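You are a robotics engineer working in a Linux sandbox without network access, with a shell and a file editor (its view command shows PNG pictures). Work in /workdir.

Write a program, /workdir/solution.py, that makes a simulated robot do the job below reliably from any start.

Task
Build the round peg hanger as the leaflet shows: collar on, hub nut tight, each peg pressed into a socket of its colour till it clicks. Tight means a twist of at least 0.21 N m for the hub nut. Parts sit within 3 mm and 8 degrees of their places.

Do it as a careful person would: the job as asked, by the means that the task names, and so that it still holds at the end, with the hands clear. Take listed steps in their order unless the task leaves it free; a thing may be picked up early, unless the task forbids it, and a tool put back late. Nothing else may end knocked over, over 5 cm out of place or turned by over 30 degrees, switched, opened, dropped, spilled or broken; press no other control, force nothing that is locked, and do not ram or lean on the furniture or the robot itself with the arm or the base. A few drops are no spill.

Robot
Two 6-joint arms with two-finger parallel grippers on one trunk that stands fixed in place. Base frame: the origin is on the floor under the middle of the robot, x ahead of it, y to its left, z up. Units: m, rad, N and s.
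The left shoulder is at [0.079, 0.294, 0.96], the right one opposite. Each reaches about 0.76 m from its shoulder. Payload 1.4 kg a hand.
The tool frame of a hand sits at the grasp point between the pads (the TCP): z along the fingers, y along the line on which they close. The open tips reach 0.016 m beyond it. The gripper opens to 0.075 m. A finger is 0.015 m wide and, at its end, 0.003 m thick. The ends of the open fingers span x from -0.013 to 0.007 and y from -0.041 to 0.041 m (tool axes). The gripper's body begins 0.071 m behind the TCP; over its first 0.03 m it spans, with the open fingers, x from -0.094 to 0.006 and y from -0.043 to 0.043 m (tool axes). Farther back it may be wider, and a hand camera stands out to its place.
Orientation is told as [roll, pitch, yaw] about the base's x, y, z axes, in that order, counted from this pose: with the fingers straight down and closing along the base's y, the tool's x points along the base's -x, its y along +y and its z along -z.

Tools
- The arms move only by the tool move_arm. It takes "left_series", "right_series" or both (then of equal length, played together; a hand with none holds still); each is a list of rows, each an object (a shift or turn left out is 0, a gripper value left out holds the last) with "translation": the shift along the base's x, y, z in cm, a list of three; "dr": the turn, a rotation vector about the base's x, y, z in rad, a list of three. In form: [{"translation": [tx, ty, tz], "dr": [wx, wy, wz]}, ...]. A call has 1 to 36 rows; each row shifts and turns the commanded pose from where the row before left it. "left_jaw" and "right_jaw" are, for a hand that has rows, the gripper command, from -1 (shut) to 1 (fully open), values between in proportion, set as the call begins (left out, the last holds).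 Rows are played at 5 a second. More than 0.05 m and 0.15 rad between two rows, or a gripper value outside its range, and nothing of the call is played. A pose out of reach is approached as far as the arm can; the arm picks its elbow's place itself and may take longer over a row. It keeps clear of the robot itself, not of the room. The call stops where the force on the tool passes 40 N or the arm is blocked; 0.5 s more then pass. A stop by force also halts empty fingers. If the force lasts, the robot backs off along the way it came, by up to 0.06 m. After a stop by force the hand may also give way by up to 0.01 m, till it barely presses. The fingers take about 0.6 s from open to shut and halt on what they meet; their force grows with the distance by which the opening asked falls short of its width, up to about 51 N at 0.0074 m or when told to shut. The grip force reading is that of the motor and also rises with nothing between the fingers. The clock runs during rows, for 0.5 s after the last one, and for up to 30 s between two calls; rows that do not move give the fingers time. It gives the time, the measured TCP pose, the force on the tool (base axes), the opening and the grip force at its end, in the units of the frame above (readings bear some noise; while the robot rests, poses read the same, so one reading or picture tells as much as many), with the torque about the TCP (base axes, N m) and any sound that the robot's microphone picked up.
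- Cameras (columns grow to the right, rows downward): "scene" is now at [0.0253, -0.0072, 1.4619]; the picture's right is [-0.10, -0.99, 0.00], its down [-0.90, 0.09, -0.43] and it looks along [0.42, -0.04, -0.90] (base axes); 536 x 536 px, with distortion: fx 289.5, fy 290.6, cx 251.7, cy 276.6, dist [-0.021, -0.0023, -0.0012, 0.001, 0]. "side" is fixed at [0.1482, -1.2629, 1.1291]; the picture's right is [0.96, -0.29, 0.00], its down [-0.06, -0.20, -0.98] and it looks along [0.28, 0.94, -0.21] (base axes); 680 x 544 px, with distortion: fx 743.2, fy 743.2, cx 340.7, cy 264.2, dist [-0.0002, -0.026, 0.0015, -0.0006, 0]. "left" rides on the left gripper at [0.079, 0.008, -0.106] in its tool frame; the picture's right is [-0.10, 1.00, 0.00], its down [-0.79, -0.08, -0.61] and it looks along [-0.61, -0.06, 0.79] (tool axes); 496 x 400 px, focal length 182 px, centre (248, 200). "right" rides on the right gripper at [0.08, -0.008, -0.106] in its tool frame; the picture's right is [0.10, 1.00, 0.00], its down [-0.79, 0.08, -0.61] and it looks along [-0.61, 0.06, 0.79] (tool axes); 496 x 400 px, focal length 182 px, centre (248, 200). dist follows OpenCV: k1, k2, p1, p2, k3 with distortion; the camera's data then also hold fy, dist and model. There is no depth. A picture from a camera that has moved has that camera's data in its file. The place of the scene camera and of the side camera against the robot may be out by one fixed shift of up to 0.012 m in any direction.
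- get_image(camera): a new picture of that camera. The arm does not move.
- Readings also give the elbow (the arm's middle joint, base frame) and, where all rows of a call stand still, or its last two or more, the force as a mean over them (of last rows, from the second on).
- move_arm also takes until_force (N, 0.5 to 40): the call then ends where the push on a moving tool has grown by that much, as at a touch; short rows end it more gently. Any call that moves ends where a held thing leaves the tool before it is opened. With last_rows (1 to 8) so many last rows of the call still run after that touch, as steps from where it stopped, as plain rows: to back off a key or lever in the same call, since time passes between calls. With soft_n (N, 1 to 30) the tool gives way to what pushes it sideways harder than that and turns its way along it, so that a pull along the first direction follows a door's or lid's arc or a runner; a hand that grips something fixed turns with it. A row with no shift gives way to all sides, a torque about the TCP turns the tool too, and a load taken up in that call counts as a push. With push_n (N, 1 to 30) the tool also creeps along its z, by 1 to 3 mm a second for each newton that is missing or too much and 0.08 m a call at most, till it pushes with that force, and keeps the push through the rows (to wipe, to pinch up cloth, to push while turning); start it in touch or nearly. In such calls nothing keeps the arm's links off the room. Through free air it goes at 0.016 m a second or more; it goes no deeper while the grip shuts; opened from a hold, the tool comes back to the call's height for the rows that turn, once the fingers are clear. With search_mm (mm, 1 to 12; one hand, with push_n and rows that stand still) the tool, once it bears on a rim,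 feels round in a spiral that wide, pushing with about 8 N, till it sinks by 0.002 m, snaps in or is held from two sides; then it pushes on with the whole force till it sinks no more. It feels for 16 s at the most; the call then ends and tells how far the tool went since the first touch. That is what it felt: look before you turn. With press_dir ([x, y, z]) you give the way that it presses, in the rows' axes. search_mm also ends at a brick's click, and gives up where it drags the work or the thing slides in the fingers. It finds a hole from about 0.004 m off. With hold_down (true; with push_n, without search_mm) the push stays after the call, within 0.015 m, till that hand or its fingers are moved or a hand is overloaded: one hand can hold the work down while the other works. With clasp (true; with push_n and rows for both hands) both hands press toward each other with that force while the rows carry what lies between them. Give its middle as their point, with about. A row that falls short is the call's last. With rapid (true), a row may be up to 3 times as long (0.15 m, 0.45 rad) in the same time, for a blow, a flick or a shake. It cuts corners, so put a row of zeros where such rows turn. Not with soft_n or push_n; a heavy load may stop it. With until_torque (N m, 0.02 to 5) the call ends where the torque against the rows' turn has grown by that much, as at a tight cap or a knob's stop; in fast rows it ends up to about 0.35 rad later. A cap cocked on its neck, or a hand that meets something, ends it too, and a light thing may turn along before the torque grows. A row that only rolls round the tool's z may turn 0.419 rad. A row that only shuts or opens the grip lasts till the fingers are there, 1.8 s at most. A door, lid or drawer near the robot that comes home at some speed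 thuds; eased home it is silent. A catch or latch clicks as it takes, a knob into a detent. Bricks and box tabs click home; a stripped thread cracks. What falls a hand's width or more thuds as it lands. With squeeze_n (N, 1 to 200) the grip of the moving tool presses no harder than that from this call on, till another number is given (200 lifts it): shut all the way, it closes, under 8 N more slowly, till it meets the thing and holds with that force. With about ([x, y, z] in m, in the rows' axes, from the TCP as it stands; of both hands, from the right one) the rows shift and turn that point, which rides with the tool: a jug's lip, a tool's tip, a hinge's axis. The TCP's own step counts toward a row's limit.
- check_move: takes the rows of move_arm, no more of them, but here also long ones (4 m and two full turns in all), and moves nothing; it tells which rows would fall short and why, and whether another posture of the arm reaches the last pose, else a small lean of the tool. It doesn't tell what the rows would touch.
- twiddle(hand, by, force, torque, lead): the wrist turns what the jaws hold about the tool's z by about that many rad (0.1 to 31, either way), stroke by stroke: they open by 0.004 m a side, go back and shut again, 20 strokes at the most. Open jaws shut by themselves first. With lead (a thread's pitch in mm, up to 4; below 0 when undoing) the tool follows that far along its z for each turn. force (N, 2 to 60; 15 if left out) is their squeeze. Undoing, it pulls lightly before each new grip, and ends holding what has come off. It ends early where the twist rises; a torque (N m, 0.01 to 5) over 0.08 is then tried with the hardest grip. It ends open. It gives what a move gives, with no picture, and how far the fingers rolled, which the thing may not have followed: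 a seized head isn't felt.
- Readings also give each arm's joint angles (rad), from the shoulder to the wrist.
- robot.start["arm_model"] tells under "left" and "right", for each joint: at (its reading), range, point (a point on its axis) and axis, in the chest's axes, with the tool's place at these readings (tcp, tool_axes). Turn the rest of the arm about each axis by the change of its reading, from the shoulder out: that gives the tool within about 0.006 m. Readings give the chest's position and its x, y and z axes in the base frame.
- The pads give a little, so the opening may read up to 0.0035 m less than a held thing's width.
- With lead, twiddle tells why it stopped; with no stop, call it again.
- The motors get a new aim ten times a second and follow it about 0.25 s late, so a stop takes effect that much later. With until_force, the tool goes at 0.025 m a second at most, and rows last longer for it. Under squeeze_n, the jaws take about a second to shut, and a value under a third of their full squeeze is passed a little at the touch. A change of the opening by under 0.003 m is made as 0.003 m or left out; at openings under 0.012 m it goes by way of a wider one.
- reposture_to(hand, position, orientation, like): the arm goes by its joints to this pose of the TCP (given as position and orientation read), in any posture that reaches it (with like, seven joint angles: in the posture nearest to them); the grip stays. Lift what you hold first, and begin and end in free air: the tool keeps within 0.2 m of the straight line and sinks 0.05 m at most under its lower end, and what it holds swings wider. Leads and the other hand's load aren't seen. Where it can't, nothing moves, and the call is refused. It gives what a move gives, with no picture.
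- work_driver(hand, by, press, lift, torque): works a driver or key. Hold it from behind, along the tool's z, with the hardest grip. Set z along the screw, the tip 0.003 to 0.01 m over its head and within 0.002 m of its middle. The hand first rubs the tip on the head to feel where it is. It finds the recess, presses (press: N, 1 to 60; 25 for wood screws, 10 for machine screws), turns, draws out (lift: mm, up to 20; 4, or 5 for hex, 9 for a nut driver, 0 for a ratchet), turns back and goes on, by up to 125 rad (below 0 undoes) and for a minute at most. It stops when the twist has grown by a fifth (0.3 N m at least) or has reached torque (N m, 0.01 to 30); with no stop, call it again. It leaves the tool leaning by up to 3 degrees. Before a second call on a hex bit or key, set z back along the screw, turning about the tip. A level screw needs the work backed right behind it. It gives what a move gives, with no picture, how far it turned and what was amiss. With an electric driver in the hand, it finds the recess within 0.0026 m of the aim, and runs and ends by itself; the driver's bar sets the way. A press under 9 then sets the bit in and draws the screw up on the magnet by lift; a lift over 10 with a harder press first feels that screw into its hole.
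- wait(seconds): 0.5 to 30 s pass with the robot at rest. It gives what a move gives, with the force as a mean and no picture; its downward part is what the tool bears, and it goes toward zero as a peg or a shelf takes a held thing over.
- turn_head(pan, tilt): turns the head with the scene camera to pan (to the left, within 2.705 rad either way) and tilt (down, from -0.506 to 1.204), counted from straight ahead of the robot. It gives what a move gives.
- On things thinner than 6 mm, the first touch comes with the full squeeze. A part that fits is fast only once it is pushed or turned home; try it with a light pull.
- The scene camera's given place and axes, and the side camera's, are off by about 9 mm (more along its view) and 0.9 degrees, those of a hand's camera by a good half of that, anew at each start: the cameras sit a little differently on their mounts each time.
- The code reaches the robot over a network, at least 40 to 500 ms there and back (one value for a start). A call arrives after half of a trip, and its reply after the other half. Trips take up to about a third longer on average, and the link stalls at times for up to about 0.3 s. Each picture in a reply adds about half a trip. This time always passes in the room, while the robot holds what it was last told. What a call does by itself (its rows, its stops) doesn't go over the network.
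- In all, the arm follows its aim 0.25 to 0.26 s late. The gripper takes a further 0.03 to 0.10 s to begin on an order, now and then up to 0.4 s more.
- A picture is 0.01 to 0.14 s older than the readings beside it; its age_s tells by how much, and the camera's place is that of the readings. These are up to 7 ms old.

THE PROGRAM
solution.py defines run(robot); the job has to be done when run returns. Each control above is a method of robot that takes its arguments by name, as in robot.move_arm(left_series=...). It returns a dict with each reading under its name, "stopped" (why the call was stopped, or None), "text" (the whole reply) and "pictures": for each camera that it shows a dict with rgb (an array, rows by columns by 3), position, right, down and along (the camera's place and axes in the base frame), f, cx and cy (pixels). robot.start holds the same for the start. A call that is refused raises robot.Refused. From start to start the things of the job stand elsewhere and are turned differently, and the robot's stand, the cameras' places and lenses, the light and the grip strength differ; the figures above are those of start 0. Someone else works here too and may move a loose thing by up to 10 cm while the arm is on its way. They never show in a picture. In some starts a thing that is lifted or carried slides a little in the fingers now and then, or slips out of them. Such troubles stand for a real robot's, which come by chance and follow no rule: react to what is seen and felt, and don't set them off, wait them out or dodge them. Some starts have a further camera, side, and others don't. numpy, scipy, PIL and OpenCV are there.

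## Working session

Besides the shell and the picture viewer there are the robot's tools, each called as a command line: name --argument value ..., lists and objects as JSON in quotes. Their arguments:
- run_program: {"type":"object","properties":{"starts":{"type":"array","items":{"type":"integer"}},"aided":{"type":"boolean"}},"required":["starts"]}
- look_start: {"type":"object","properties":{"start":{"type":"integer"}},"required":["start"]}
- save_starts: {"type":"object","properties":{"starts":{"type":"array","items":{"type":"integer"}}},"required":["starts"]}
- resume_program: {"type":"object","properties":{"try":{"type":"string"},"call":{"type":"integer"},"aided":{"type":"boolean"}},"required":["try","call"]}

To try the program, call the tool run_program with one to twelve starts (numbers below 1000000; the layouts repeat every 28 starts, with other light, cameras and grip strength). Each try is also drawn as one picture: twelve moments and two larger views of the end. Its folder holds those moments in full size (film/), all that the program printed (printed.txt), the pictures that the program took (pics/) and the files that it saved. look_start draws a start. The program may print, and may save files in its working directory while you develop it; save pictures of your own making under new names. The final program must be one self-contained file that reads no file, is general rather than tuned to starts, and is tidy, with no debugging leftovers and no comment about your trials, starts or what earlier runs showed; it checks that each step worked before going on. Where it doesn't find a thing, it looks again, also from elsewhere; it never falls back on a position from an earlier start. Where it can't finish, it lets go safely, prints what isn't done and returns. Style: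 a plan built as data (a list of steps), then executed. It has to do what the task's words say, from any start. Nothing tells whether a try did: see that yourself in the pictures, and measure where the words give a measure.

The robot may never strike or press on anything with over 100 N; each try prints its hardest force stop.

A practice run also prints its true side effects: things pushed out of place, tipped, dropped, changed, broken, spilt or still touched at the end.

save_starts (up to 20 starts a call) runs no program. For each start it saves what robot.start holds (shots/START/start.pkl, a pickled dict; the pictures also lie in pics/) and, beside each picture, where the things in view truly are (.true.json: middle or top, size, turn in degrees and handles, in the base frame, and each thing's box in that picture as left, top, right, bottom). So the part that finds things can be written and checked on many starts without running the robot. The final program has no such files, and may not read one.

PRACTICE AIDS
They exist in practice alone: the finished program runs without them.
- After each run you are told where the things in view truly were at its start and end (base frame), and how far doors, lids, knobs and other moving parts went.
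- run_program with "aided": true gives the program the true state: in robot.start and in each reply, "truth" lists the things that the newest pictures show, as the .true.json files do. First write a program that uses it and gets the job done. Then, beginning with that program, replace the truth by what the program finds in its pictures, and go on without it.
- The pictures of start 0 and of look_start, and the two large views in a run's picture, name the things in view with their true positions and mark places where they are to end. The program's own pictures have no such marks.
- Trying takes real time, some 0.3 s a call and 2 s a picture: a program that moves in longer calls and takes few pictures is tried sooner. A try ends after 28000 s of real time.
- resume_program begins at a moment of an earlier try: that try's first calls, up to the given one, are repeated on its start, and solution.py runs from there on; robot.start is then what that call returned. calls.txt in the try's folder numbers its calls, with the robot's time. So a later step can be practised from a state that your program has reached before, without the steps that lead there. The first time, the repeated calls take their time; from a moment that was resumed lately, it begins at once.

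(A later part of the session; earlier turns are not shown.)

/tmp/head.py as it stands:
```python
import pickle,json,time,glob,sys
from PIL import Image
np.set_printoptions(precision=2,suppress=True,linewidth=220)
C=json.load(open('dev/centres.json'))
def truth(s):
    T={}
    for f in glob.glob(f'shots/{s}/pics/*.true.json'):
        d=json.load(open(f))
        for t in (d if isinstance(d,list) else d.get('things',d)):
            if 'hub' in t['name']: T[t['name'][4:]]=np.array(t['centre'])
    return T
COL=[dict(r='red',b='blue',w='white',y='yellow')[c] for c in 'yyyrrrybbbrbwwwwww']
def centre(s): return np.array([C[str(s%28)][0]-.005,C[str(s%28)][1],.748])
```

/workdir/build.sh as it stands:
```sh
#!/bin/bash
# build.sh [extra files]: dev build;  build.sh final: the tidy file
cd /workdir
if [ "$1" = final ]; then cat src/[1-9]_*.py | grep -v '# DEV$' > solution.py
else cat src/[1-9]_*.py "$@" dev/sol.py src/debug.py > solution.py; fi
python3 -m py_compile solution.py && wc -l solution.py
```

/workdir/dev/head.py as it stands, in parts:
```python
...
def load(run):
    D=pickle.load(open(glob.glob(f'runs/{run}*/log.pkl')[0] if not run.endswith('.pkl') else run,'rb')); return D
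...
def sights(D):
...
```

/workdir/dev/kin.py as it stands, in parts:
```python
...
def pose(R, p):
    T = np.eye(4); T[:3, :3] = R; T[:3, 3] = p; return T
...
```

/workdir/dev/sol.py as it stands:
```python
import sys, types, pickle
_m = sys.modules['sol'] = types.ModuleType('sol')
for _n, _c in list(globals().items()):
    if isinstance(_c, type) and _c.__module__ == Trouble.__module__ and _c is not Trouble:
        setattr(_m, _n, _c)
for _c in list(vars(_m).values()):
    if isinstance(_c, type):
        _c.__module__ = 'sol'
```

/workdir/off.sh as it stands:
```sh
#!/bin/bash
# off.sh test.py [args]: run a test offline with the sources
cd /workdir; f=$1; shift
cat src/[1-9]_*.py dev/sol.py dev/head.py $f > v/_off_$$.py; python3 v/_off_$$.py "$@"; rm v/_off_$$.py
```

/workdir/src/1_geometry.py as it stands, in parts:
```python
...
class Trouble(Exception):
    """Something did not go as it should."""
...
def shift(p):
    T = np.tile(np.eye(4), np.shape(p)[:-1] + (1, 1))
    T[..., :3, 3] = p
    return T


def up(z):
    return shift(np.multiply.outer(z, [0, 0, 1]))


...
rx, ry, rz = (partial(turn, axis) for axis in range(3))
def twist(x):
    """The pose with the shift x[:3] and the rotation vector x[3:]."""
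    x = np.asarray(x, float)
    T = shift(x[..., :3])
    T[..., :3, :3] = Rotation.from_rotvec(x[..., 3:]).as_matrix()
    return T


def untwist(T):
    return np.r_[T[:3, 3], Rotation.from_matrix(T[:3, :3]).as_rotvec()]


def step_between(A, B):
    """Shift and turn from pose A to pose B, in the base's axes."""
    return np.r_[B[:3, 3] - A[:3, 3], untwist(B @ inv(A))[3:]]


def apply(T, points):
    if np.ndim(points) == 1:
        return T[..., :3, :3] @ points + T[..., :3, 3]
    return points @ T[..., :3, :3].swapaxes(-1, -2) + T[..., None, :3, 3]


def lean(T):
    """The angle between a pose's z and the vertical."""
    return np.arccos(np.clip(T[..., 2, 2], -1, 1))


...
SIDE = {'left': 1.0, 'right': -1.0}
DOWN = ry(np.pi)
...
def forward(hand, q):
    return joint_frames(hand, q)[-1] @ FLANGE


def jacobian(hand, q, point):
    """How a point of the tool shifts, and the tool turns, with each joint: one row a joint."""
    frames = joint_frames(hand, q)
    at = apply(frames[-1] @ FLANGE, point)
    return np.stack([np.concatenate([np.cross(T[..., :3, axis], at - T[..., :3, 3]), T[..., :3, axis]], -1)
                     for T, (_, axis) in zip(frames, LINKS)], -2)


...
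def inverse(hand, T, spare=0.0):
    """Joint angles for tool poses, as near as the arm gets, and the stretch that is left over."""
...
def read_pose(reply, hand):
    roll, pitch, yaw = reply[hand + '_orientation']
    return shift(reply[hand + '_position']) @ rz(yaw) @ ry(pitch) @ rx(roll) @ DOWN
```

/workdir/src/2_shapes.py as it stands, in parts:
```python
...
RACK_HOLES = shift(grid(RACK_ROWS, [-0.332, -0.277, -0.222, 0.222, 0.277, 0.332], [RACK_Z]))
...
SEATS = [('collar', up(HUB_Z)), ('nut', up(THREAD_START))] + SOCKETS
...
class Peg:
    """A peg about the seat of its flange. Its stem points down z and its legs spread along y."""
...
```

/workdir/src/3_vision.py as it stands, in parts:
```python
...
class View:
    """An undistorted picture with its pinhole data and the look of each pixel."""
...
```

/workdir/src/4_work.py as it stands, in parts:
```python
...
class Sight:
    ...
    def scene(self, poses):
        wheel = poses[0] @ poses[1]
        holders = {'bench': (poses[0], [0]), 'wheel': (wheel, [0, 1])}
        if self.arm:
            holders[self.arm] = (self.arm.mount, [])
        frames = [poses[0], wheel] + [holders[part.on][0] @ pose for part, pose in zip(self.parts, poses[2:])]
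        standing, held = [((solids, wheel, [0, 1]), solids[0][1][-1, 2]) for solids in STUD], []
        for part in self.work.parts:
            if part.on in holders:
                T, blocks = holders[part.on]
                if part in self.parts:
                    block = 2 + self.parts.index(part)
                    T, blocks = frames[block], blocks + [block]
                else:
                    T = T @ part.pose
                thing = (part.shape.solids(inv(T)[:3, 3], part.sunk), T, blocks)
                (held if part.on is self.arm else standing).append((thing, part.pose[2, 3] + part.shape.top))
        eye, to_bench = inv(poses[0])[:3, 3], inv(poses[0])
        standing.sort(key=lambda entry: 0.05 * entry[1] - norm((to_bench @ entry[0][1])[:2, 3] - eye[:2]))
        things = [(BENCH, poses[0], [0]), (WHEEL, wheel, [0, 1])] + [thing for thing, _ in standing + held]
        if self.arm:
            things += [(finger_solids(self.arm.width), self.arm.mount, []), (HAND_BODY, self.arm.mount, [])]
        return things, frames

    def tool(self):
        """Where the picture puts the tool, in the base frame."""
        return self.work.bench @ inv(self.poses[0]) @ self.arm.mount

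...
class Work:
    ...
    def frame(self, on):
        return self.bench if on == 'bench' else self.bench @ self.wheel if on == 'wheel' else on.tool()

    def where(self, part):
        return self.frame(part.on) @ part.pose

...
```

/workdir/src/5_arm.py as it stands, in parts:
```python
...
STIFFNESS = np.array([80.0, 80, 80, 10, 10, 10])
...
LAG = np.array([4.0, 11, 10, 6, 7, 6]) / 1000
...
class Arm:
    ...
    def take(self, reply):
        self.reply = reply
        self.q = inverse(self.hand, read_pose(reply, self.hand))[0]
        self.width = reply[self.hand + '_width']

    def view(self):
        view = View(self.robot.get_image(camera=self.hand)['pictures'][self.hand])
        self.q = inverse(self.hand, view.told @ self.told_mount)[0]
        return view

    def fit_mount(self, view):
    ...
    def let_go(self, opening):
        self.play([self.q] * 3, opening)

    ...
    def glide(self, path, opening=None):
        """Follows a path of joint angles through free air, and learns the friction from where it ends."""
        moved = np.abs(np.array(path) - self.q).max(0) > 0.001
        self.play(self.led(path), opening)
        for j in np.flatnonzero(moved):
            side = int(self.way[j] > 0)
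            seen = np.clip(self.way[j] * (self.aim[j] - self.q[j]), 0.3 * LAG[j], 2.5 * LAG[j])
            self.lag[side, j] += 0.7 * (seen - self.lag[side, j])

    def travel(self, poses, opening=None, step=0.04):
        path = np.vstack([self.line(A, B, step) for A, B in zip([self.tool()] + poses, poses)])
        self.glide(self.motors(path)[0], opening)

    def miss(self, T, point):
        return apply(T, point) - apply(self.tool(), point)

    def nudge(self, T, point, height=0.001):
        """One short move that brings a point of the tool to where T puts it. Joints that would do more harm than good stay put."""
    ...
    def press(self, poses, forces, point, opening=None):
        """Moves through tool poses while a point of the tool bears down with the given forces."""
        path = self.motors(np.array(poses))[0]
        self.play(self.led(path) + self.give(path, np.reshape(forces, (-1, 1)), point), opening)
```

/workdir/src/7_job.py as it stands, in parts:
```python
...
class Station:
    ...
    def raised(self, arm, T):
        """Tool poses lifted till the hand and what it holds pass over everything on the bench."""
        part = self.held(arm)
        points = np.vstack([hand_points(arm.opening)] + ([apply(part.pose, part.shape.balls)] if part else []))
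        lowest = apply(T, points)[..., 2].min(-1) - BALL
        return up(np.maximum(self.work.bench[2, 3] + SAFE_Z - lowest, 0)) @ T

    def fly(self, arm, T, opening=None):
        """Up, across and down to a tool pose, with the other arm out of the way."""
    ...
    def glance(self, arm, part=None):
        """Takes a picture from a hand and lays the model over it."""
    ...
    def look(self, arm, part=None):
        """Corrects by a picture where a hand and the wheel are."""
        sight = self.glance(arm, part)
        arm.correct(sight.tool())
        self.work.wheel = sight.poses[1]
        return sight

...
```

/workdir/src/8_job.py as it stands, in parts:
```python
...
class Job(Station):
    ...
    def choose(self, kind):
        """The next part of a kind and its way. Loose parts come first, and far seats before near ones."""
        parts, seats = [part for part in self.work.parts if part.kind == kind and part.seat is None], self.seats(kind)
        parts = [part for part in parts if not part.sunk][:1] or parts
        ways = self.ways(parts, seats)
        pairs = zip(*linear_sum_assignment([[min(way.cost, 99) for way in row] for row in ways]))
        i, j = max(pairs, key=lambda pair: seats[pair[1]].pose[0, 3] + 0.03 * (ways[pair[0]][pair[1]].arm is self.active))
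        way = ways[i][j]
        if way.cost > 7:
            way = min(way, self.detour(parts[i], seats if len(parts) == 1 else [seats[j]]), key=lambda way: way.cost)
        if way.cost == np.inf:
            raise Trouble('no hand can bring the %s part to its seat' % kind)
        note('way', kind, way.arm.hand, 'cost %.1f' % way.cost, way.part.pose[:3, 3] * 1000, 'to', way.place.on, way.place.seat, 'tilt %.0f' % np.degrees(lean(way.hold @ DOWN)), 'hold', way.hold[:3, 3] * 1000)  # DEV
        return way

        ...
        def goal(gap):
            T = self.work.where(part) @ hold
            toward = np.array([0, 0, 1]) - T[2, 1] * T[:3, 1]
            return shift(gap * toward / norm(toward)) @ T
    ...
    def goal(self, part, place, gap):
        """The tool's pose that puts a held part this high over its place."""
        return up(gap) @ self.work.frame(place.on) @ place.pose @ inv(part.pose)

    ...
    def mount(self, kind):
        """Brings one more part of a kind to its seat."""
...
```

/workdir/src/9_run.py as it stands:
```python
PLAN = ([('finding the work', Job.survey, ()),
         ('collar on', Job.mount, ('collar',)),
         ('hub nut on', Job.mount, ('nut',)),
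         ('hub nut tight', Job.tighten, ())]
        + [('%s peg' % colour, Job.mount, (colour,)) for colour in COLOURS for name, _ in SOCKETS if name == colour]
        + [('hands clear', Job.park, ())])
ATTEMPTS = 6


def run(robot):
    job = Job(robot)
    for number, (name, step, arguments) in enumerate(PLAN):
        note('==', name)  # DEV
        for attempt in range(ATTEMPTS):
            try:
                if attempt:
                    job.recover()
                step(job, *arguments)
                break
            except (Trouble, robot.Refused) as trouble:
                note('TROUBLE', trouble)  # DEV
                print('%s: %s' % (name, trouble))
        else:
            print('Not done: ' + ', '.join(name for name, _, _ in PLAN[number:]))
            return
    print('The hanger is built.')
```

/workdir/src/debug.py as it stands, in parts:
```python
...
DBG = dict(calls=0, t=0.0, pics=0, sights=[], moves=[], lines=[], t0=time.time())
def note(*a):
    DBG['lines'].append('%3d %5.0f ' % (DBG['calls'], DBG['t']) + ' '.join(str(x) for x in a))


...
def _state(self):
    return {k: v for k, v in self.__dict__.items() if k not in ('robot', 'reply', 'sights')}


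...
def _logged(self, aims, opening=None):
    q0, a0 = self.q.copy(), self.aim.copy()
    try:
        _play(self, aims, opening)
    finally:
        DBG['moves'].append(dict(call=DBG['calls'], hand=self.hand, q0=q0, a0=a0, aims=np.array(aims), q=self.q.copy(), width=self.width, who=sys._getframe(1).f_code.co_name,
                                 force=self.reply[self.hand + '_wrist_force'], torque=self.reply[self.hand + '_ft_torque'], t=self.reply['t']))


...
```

```bash
cd /workdir && cat > v/s3.py <<'EOF'
np.set_printoptions(precision=1,suppress=True,linewidth=250,formatter={'float':lambda x:'%5.1f'%x})
for run in ('018_start57','018_start69'):
    D=load(run); S={s.number:s for s in sights(D)}; Mv={m['call']:m for m in D['moves']}
    ref=None
    for l in D['lines']:
        n=int(l.split()[0])
        if ' grip width' in l and n+1 in S and S[n+1].parts and isinstance(S[n+1].parts[0].shape,Peg):
            s=S[n+1]; T=inv(s.poses[0])@s.arm.mount@s.poses[2]
            h=RACK_HOLES[np.argmin(norm(RACK_HOLES[:,:3,3]-T[:3,3],axis=1))]
            ref=s.poses[0]@h
        if ' press ' in l and n+1 in S and ref is not None and n<(845 if '57' in run else 430):
            s=S[n+1]; W=s.poses[0]@s.poses[1]
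            k=np.argmin([norm((W@p)[:3,3]-ref[:3,3]) for _,p in SEATS]); seat=inv(W@SEATS[k][1])
            b=S[max(i for i in S if i<n)]; before=apply(inv(b.poses[0]@b.poses[1]@SEATS[k][1])@ref,Peg.tip)*1000
            m=Mv[n]; 
            tau=(m['aims'][-1]-m['q'])*STIFFNESS; Jz=jacobian(m['hand'],m['q'],apply(inv(s.arm.mount)@ref,Peg.tip))[:,2]
            print(n,s.parts[0].kind[0],'%2d'%k,l.split()[3],'snap' if 'snap' in l else '    ','before',before,'tip',apply(seat@ref,Peg.tip)*1000+[0,0,10],'lean',(seat@ref)[:2,2]*57.3,'F2,F3',-(tau/Jz)[1:3])
EOF
./off.sh v/s3.py
```

```text
251 w 19 12.0 snap before [ -0.6   0.2  -0.1] tip [  0.1  -0.6   0.4] lean [  1.3  -1.5] F2,F3 [ 18.0  13.3]
285 w 14 12.0      before [ -3.3   1.2   0.3] tip [  0.1  -0.0   4.4] lean [  0.6   1.1] F2,F3 [ 14.1  14.7]
287 w 14 18.0 snap before [  0.1  -0.0  -5.6] tip [  0.0  -0.1   0.4] lean [  0.8   0.9] F2,F3 [ 18.3  20.4]
318 w 15 12.0      before [ -1.4  -0.4  -0.2] tip [ -0.0  -0.5   2.8] lean [  1.7  -1.4] F2,F3 [ 13.3  13.8]
320 w 15 18.0 snap before [ -0.0  -0.5  -7.2] tip [ -0.1  -0.6   0.6] lean [  1.5  -1.3] F2,F3 [ 14.0  16.8]
355 w 18 12.0 snap before [ -0.1  -2.7   0.3] tip [ -0.1  -0.2   0.6] lean [ -0.0   0.8] F2,F3 [ 17.9  12.9]
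380 w 17 12.0 snap before [ -0.5   0.6   1.2] tip [  0.2   0.5   0.5] lean [ -2.8   0.9] F2,F3 [ 20.5  13.1]
411 w 16 12.0 snap before [  0.5  -0.1   0.1] tip [  0.1   0.1   1.3] lean [ -3.5   0.8] F2,F3 [ 14.2  15.2]
463 r  5 4.0      before [ 71.5 207.7  -1.3] tip [ 72.2 207.4   1.5] lean [ -1.8  -0.5] F2,F3 [  8.3   7.5]
496 r  2 12.0 snap before [  0.9   0.1  -0.8] tip [ -0.3  -0.9   0.9] lean [ -3.1   0.8] F2,F3 [ 19.0  11.0]
529 r 11 12.0 snap before [  0.5   0.1   2.5] tip [  1.2  -0.4   0.6] lean [  0.0   1.7] F2,F3 [ 19.9  12.6]
564 r  5 12.0      before [ -0.7   1.2  -0.1] tip [  0.4   0.2   8.4] lean [  1.9  -0.8] F2,F3 [ 15.0  17.7]
573 r  5 12.0      before [ -0.7   1.0   1.5] tip [  2.8  -1.4  10.4] lean [  1.1  -0.2] F2,F3 [ 14.9  17.4]
589 r  5 12.0      before [ -0.5   1.1   4.0] tip [  3.5   0.9  10.3] lean [  0.6  -0.8] F2,F3 [ 13.9  18.0]
601 r  5 12.0      before [ -1.3   1.4   5.2] tip [ -0.0   0.8   4.2] lean [  0.6  -1.0] F2,F3 [ 11.9  15.7]
603 r  5 18.0 snap before [ -0.0   0.8  -5.8] tip [ -0.1   0.9   0.3] lean [  0.2  -0.5] F2,F3 [ 12.3  14.9]
635 r  8 12.0      before [ -1.5   0.8   1.3] tip [  2.6  -4.3  10.0] lean [ -0.5   1.3] F2,F3 [ 14.3  17.1]
646 r  8 12.0      before [ -0.0  -0.2   5.5] tip [  1.8  -2.7  10.0] lean [ -0.3   0.0] F2,F3 [ 14.3  20.6]
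659 r  8 12.0 snap before [ -0.0   0.5   4.5] tip [ -0.3  -0.4   0.1] lean [  0.5  -0.6] F2,F3 [ 11.2  18.8]
692 y  3 12.0 snap before [ -1.8   0.5  -0.6] tip [ -0.1   0.8   0.7] lean [  1.7  -0.8] F2,F3 [ 19.0   6.4]
721 y 12 12.0      before [ -1.4  -0.3   2.0] tip [ -3.4   2.6  10.2] lean [  0.8   1.3] F2,F3 [ 22.3  16.6]
734 y 12 12.0 snap before [ -1.4  -0.1   2.9] tip [  0.2   0.1   0.1] lean [ -0.0   0.6] F2,F3 [ 17.4  13.7]
768 y  6 12.0      before [  0.0   0.0  -1.8] tip [  0.1  -0.2   8.0] lean [  4.8  -0.4] F2,F3 [ 22.0  16.5]
786 y  6 12.0      before [  2.5   1.2   0.2] tip [  2.4   1.1  10.1] lean [  4.2  -0.8] F2,F3 [ 24.3  17.1]
804 y  6 12.0 snap before [  0.1  -0.6  -1.5] tip [ -0.8  -0.7   0.3] lean [  4.5   0.3] F2,F3 [ 21.3  11.8]
836 y  9 12.0      before [  0.7  -0.3   4.3] tip [  0.4   0.8   4.3] lean [ -8.8   2.1] F2,F3 [ 25.1  17.0]
838 y  9 18.0      before [  0.4   0.8  -5.7] tip [  0.3   0.8   4.3] lean [ -8.8   2.1] F2,F3 [ 30.2  21.4]
840 y  9 24.0      before [  0.3   0.8  -5.7] tip [  0.4   0.9   4.1] lean [ -8.7   2.2] F2,F3 [ 33.4  20.2]
190 w 19 12.0      before [ -1.8  -1.1   3.1] tip [ -0.0  -1.0   1.7] lean [ -1.8   0.6] F2,F3 [ 15.2   8.6]
192 w 19 18.0      before [ -0.0  -1.0  -8.3] tip [ -0.2  -1.1   0.3] lean [ -0.4   1.0] F2,F3 [ 17.5  14.1]
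194 w 19 24.0      before [ -0.2  -1.1  -9.7] tip [ -0.1  -1.1   0.3] lean [ -1.1   0.8] F2,F3 [ 18.9  22.9]
196 w 19 30.0      before [ -0.1  -1.1  -9.7] tip [ -0.8  -1.0   0.2] lean [  0.1   0.9] F2,F3 [ 22.8  26.4]
216 w 14 12.0 snap before [ -0.4   0.2   1.5] tip [ -0.3   0.2   0.7] lean [  1.4  -0.6] F2,F3 [ 15.2  10.0]
243 w 18 12.0      before [  0.1  -1.3   8.2] tip [ -0.1  -0.8   5.2] lean [  5.0   0.5] F2,F3 [ 12.9  10.4]
245 w 18 18.0      before [ -0.1  -0.8  -4.8] tip [ -0.1  -0.7   4.2] lean [  5.1   0.5] F2,F3 [ 17.7   8.8]
247 w 18 24.0      before [ -0.1  -0.7  -5.8] tip [  0.0  -0.7   3.9] lean [  5.1   0.5] F2,F3 [ 18.7  13.5]
249 w 18 30.0 snap before [  0.0  -0.7  -6.1] tip [ -0.6  -0.8   0.8] lean [  5.4   0.6] F2,F3 [ 21.8  20.1]
282 w 15 24.0 snap before [ -3.3   3.2   2.9] tip [ -0.4   0.1   0.3] lean [  1.5  -0.9] F2,F3 [ 24.3  23.5]
314 w 16 18.0      before [ -1.4  -0.8   3.8] tip [ -4.2  -4.3  10.2] lean [ -0.9   1.6] F2,F3 [ 21.2  23.9]
324 w 16 18.0 snap before [  1.4  -1.6   1.5] tip [  0.5  -1.3   0.1] lean [ -2.6   1.4] F2,F3 [ 20.5  19.5]
352 w 17 12.0 snap before [ -0.4   0.1   0.8] tip [ -0.3   0.1   0.2] lean [ -0.2  -0.3] F2,F3 [ 13.3  14.1]
376 r  2 12.0      before [  0.0   0.3   1.6] tip [  0.2  -0.2   4.7] lean [ -1.9   0.4] F2,F3 [ 14.1  12.9]
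378 r  2 18.0 snap before [  0.2  -0.2  -5.3] tip [  0.4  -0.3   0.2] lean [ -1.3   0.6] F2,F3 [ 16.9  16.4]
410 r 11 12.0      before [ -3.0  -0.2   3.8] tip [  4.2   1.3  10.2] lean [ -2.2   1.0] F2,F3 [ 17.5  15.0]
426 r 11 12.0 snap before [ -0.4   0.3   2.7] tip [  0.1   0.4   0.4] lean [ -2.0   1.5] F2,F3 [ 13.6  12.0]/workdir/v/_off_5310.py:1536: RuntimeWarning: divide by zero encountered in divide
  print(n,s.parts[0].kind[0],'%2d'%k,l.split()[3],'snap' if 'snap' in l else '    ','before',before,'tip',apply(seat@ref,Peg.tip)*1000+[0,0,10],'lean',(seat@ref)[:2,2]*57.3,'F2,F3',-(tau/Jz)[1:3])
```

```bash
cd /workdir && for r in 57 69; do grep -E " (strokes|stroke|free|turn) " runs/018_start$r/notes.txt | awk '{ if($3=="turn") printf "%s ", $6; else if($3=="free") printf "free(%.2f) ", $5; else if ($3=="stroke") printf "\n%s z%s w%s: ", $2,$5,$7; else print }'; echo; done; grep -A8 " turn " runs/018_start57/notes.txt | tail -8 | cut -c1-170; ls runs/018_start57 | head -20
```

```text
110 122 strokes right 2.2687292622781308 -1.1312707377218696 14.999999999999996

134 z35.01 w26.8: free(0.08) 
151 z34.42 w26.8: free(0.09) 
168 z33.64 w26.8: free(0.11) 
183 z33.02 w26.8: free(0.13) 
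200 z32.49 w26.8: free(0.09) 
218 z31.81 w26.8: free(0.11) 
233 z31.17 w26.8: free(0.10) 
250 z30.45 w26.8: free(0.13) 
267 z29.77 w26.8: free(0.10) 
284 z29.25 w26.8: free(0.09) 
300 z28.21 w26.8: 0.00 0.00 -0.01 -0.01 0.03 -0.02 0.03 0.01 0.06 -0.02 0.03 0.05 0.04 0.05 0.03 0.03 0.07 -0.02 0.06 0.00 0.04 0.04 0.04 0.01 0.01 0.05 0.12 
333 z27.72 w26.4: 0.12 0.27 0.32 0.46 0.55 
 67 82 strokes right 2.0928384348725597 -1.3071615651274404 14.999999999999996

93 z34.36 w26.7: free(0.10) 
110 z33.69 w26.4: free(0.09) 
125 z33.01 w26.7: free(0.11) 
141 z33.30 w26.2: free(0.07) 
156 z32.73 w26.7: free(0.11) 
173 z31.99 w26.2: free(0.08) 
187 z31.36 w26.7: free(0.09) 
204 z30.80 w26.2: free(0.15) 
220 z30.07 w26.7: free(0.09) 
235 z29.32 w26.1: free(0.08) 
249 z28.69 w26.7: free(0.11) 
259 z28.39 w26.7: -0.06 -0.03 -0.01 -0.05 -0.04 -0.04 -0.01 0.02 0.01 -0.01 0.03 0.00 0.04 0.05 0.16 0.24 0.30 0.38 0.42 0.68 
226 337 look 0 [ 139 1072] [ 145 1360] jump [ 1.1 -1.2 0.8] wheel [ -5.5 -7. -75.9]
228 339 look 0 [ 126 1012 46] [ 135 1309 57] jump [ 0.7 -2.8 -0.4] wheel [ -5.5 -7. -77.5] [ 0. -0. 0. 0. 0. 0.]
231 347 head [589 214] [763 406] wheel [ -5.3 -6.3 -73.6]
231 347 == white peg
231 347 way white right cost 0.3 [ 85. -277. 12.] to wheel 19 tilt 20 hold [-2.8 0. 59. ]
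233 350 look 0 [559 306] [652 376] jump [-1.9 0.8 0.4] wheel [ -5.3 -6.2 -74.9]
235 352 look 0 [683 265] [810 301] jump [0.7 1.5 0. ] wheel [ -5.3 -6.3 -73.8]
237 354 nudge [4. 0. 0.2] -> [ 0.7 -0.4 1.3]
calls.txt
film
film.png
log.pkl
notes.txt
pics
printed.txt
solution.py
```

```bash
cd /workdir && cat > v/j.py <<'EOF'
for h in SIDE:
    A=[];Q=[]
    for s in range(28):
        S=pickle.load(open(f'shots/{s}/start.pkl','rb'))
        A.append(np.array(S[h+'_joint angles'])[[0,1,3,4,5,6]]); Q.append(inverse(h,read_pose(S,h))[0])
    A,Q=np.array(A),np.array(Q)
    print(h,A[0],Q[0],np.array(S['arm_model'][h]['axis'])[[0,5,6]].ravel(),[round(np.corrcoef(A[:,j],Q[:,j])[0,1],2) for j in range(6)])
    print((np.abs(Q)-np.abs(A-[0,0,0,0,np.pi/2,0])).mean(0)*1000,(np.abs(Q)-np.abs(A-[0,0,0,0,np.pi/2,0])).std(0)*1000)
EOF
./off.sh v/j.py; cat dev/sol.py | head
```

```text
left [0.29 0.24 1.61 1.28 1.58 0.29] [-0.29  0.24  1.61  1.28  0.01  0.29] [ 0.    0.   -1.    0.96 -0.29  0.   -0.   -0.    1.  ] [np.float64(-1.0), np.float64(1.0), np.float64(1.0), np.float64(1.0), np.float64(0.99), np.float64(1.0)]
[-0.23 -0.55  0.59 -0.32 -0.39  0.21] [0.54 0.9  1.04 1.01 0.78 1.04]
right [-0.51  0.1   1.78  1.26  1.58 -0.51] [-0.51  0.1   1.78  1.26 -0.01  0.51] [ 0.    0.    1.   -0.88  0.47 -0.   -0.   -0.01 -1.  ] [np.float64(1.0), np.float64(1.0), np.float64(1.0), np.float64(1.0), np.float64(-0.98), np.float64(-1.0)]
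[-0.24  0.12 -0.4  -0.03 -0.12 -0.02] [0.96 0.91 0.85 0.75 0.91 1.04]
import sys, types, pickle
_m = sys.modules['sol'] = types.ModuleType('sol')
for _n, _c in list(globals().items()):
    if isinstance(_c, type) and _c.__module__ == Trouble.__module__ and _c is not Trouble:
        setattr(_m, _n, _c)
for _c in list(vars(_m).values()):
    if isinstance(_c, type):
        _c.__module__ = 'sol'
```

```bash
cd /workdir && cp -r src v/src_018 && python3 - <<'EOF'
import re
def sub(f,a,b,n=1):
    s=open(f).read(); assert s.count(a)>=1,(f,a); open(f,'w').write(s.replace(a,b) if n==0 else s.replace(a,b,n))
sub('src/1_geometry.py','''    return shift(reply[hand + '_position']) @ rz(yaw) @ ry(pitch) @ rx(roll) @ DOWN
''','''    return shift(reply[hand + '_position']) @ rz(yaw) @ ry(pitch) @ rx(roll) @ DOWN


def read_joints(reply, hand):
    """The joint angles that agree best with both their own readings and that of the tool's pose."""
    q = (np.delete(reply[hand + '_joint angles'], 2) - [0, 0, 0, 0, np.pi / 2, 0]) * [-SIDE[hand], 1, 1, 1, SIDE[hand], SIDE[hand]]
    weight = np.repeat([4, 1], 3)
    J = jacobian(hand, q, np.zeros(3)) * weight
    return q + np.linalg.solve(J @ J.T + np.eye(6), J @ (step_between(forward(hand, q), read_pose(reply, hand)) * weight))
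''')
sub('src/5_arm.py',"self.q = inverse(self.hand, read_pose(reply, self.hand))[0]","self.q = read_joints(reply, self.hand)")
sub('src/5_arm.py','''        view = View(self.robot.get_image(camera=self.hand)['pictures'][self.hand])
        self.q = inverse(self.hand, view.told @ self.told_mount)[0]
        return view
''','''        return View(self.robot.get_image(camera=self.hand)['pictures'][self.hand])
''')
sub('src/5_arm.py',"0.3 * LAG[j], 2.5 * LAG[j])","-0.7 * LAG[j], 2.8 * LAG[j])")
sub('src/4_work.py','''                else:
                    T = T @ part.pose
''','''                else:
                    T, blocks = T @ part.pose, [] if part.kind == 'white' or part.on == 'wheel' else blocks
''')
EOF
cat > dev/e20.py <<'EOF'


class Exp(Job):
    def close_on(self, arm, part, hold):
        was = Job.close_on(self, arm, part, hold)
        self.look(arm)
        out = untwist(inv(arm.tool()) @ self.work.where(part) @ hold)
        held = twist(out * [1, 0, 1, 0, 1, 0]) @ inv(hold)
        if part.sunk:
            held[:3, 3] = (inv(arm.tool()) @ self.work.where(part))[:3, 3]
        note('held', untwist(inv(was) @ held) * 1000)
        return held

    def pick(self, arm, part, spin, hold):
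        part.pose = part.pose @ spin
        part.put(arm, self.close_on(arm, part, hold))
        arm.travel([up(0.02) @ arm.tool()], step=0.01)

    def off(self, arm, part, place, tag):
        self.look(arm)
        entry = part.shape.entry(place.pose)
        e = -arm.miss(self.goal(part, place, entry), apply(part.pose, part.shape.tip))
        note('off', tag, e * 1000, 'lean', self.work.where(part)[:2, 2] * 57.3)
        return e

    def at(self, part, place, e):
        return shift(e) @ self.goal(part, place, part.shape.entry(place.pose))

    def touch_down(self, arm, part, place, aim):
        tip = apply(part.pose, part.shape.tip)
        for _ in range(4):
            e = self.off(arm, part, place, 'air')
            if norm(e[:2] - aim) < 0.0008:
                break
            arm.nudge(self.at(part, place, np.r_[aim, np.clip(e[2], 0.0015, 0.005)]), tip)
        arm.press([self.at(part, place, np.r_[aim, z]) for z in np.linspace(e[2], -0.0045, 6)[1:]], 0, tip)
        return self.off(arm, part, place, 'down')

    def seek(self, arm, part, place, e, how):
        tip, over = apply(part.pose, part.shape.tip), 0.004
        for i in range(4):
            if e[2] < -0.003 or norm(e[:2]) > 0.007:
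                break
            if how == 'drag':
                way = -e[:2] / norm(e[:2])
                arm.press([self.at(part, place, np.r_[p, -0.0045]) for p in np.linspace(e[:2], over * way, 5)[1:]], 0, tip)
            elif how == 'star':
                a0 = np.arctan2(e[1], e[0]) + np.pi
                pts = [(0.005 + 0.001 * i) * np.array([np.cos(a), np.sin(a)]) for a in a0 + np.arange(5) * 0.8 * np.pi] + [np.zeros(2)]
                pts = np.vstack([np.linspace(a, b, 3)[1:] for a, b in zip([e[:2]] + pts, pts)])
                arm.press([self.at(part, place, np.r_[p, -0.0045]) for p in pts], 0, tip)
            elif how == 'round':
                k = np.arange(18)
                pts = (0.005 + 0.001 * i) * np.minimum(np.minimum(k + 1, 17 - k) / 6, 1)[:, None] * np.column_stack([np.cos(k * 1.15), np.sin(k * 1.15)])
                arm.press([self.at(part, place, np.r_[p, -0.0045]) for p in pts], 0, tip)
            new = self.off(arm, part, place, how)
            if norm(new[:2] - e[:2]) < 0.0007:
                over += 0.003
            e = new
        return e

    def put(self, arm, part, place):
        rng = np.random.default_rng(DBG['calls'])
        tip = apply(part.pose, part.shape.tip)
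        self.aimed_at = self.goal(part, place, 0)
        self.fly(arm, self.raised(arm, self.aimed_at))
        self.look(arm)
        for trial in range(8):
            a, r = rng.uniform(0, 6.28), rng.uniform(1, 3.5) / 1000 * (0 < trial < 5)
            aim = r * np.array([np.cos(a), np.sin(a)])
            note('trial', part.kind, aim * 1000, 'tilt %.0f' % np.degrees(lean(arm.tool() @ DOWN)))
            arm.travel([self.at(part, place, [0, 0, 0.014])], step=0.025 if trial == 0 else 0.006)
            if trial == 0:
                self.look(arm)
            arm.travel([self.at(part, place, np.r_[aim, 0.004])], step=0.005)
            e = self.seek(arm, part, place, self.touch_down(arm, part, place, aim), rng.choice(['drag', 'star', 'round']))
            if trial >= 4 and e[2] < -0.003:
                break
        else:
            raise Trouble('no way in')
        entry = part.shape.entry(place.pose)
        gaps = np.arange(entry + e[2] - 0.003, 0.001, -0.004)
        for force in (15, 22, 29) if isinstance(part.shape, Peg) else (3,):
            arm.press([self.goal(part, place, gap) for gap in np.r_[gaps, 0, 0, 0, 0]], np.r_[0 * gaps, force / 3, force / 1.5, force, force], tip)
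            sight, gaps = self.glance(arm), gaps[:0]
            seen = inv(self.work.frame(place.on) @ place.pose) @ sight.tool() @ part.pose
            note('press', force, arm.heard, (apply(seen, part.shape.tip) - part.shape.tip) * 1000, 'lean', seen[:2, 2] * 57.3)
            if seen[2, 3] < 0.0015 or 'snap' in arm.heard:
                break
        part.put(*place)
        part.done = True
        arm.let_go(part.shape.opening)
        arm.travel([up(0.03) @ arm.tool()], step=0.02)
        self.sights = [self.look(arm)]


Exp.__getstate__ = lambda self: _state(self)
PLAN = [PLAN[0]] + [(k, Job.mount, (k,)) for k in 'collar nut white white red red yellow yellow blue'.split()]
Job_ = Job
EOF
sed -i 's/^    job = Job(robot)$/    job = Job(robot)\n    job = Exp(robot) if "Exp" in globals() else job  # DEV/' src/9_run.py
sed -i "s/force=self.reply\[self.hand + '_wrist_force'\]/lag=self.lag.copy(), force=self.reply[self.hand + '_wrist_force']/" src/debug.py
./build.sh dev/e20.py; cat > v/j.py <<'EOF'
S=pickle.load(open('shots/3/start.pkl','rb'))
for h in SIDE: print((read_joints(S,h)-inverse(h,read_pose(S,h))[0])*1000)
EOF
./off.sh v/j.py
```

```text
1651 solution.py
[ 0.24  0.72 -0.82  0.8  -0.26 -0.96]
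[-0.47  0.21 -0.18  0.17  0.3   0.57]
```

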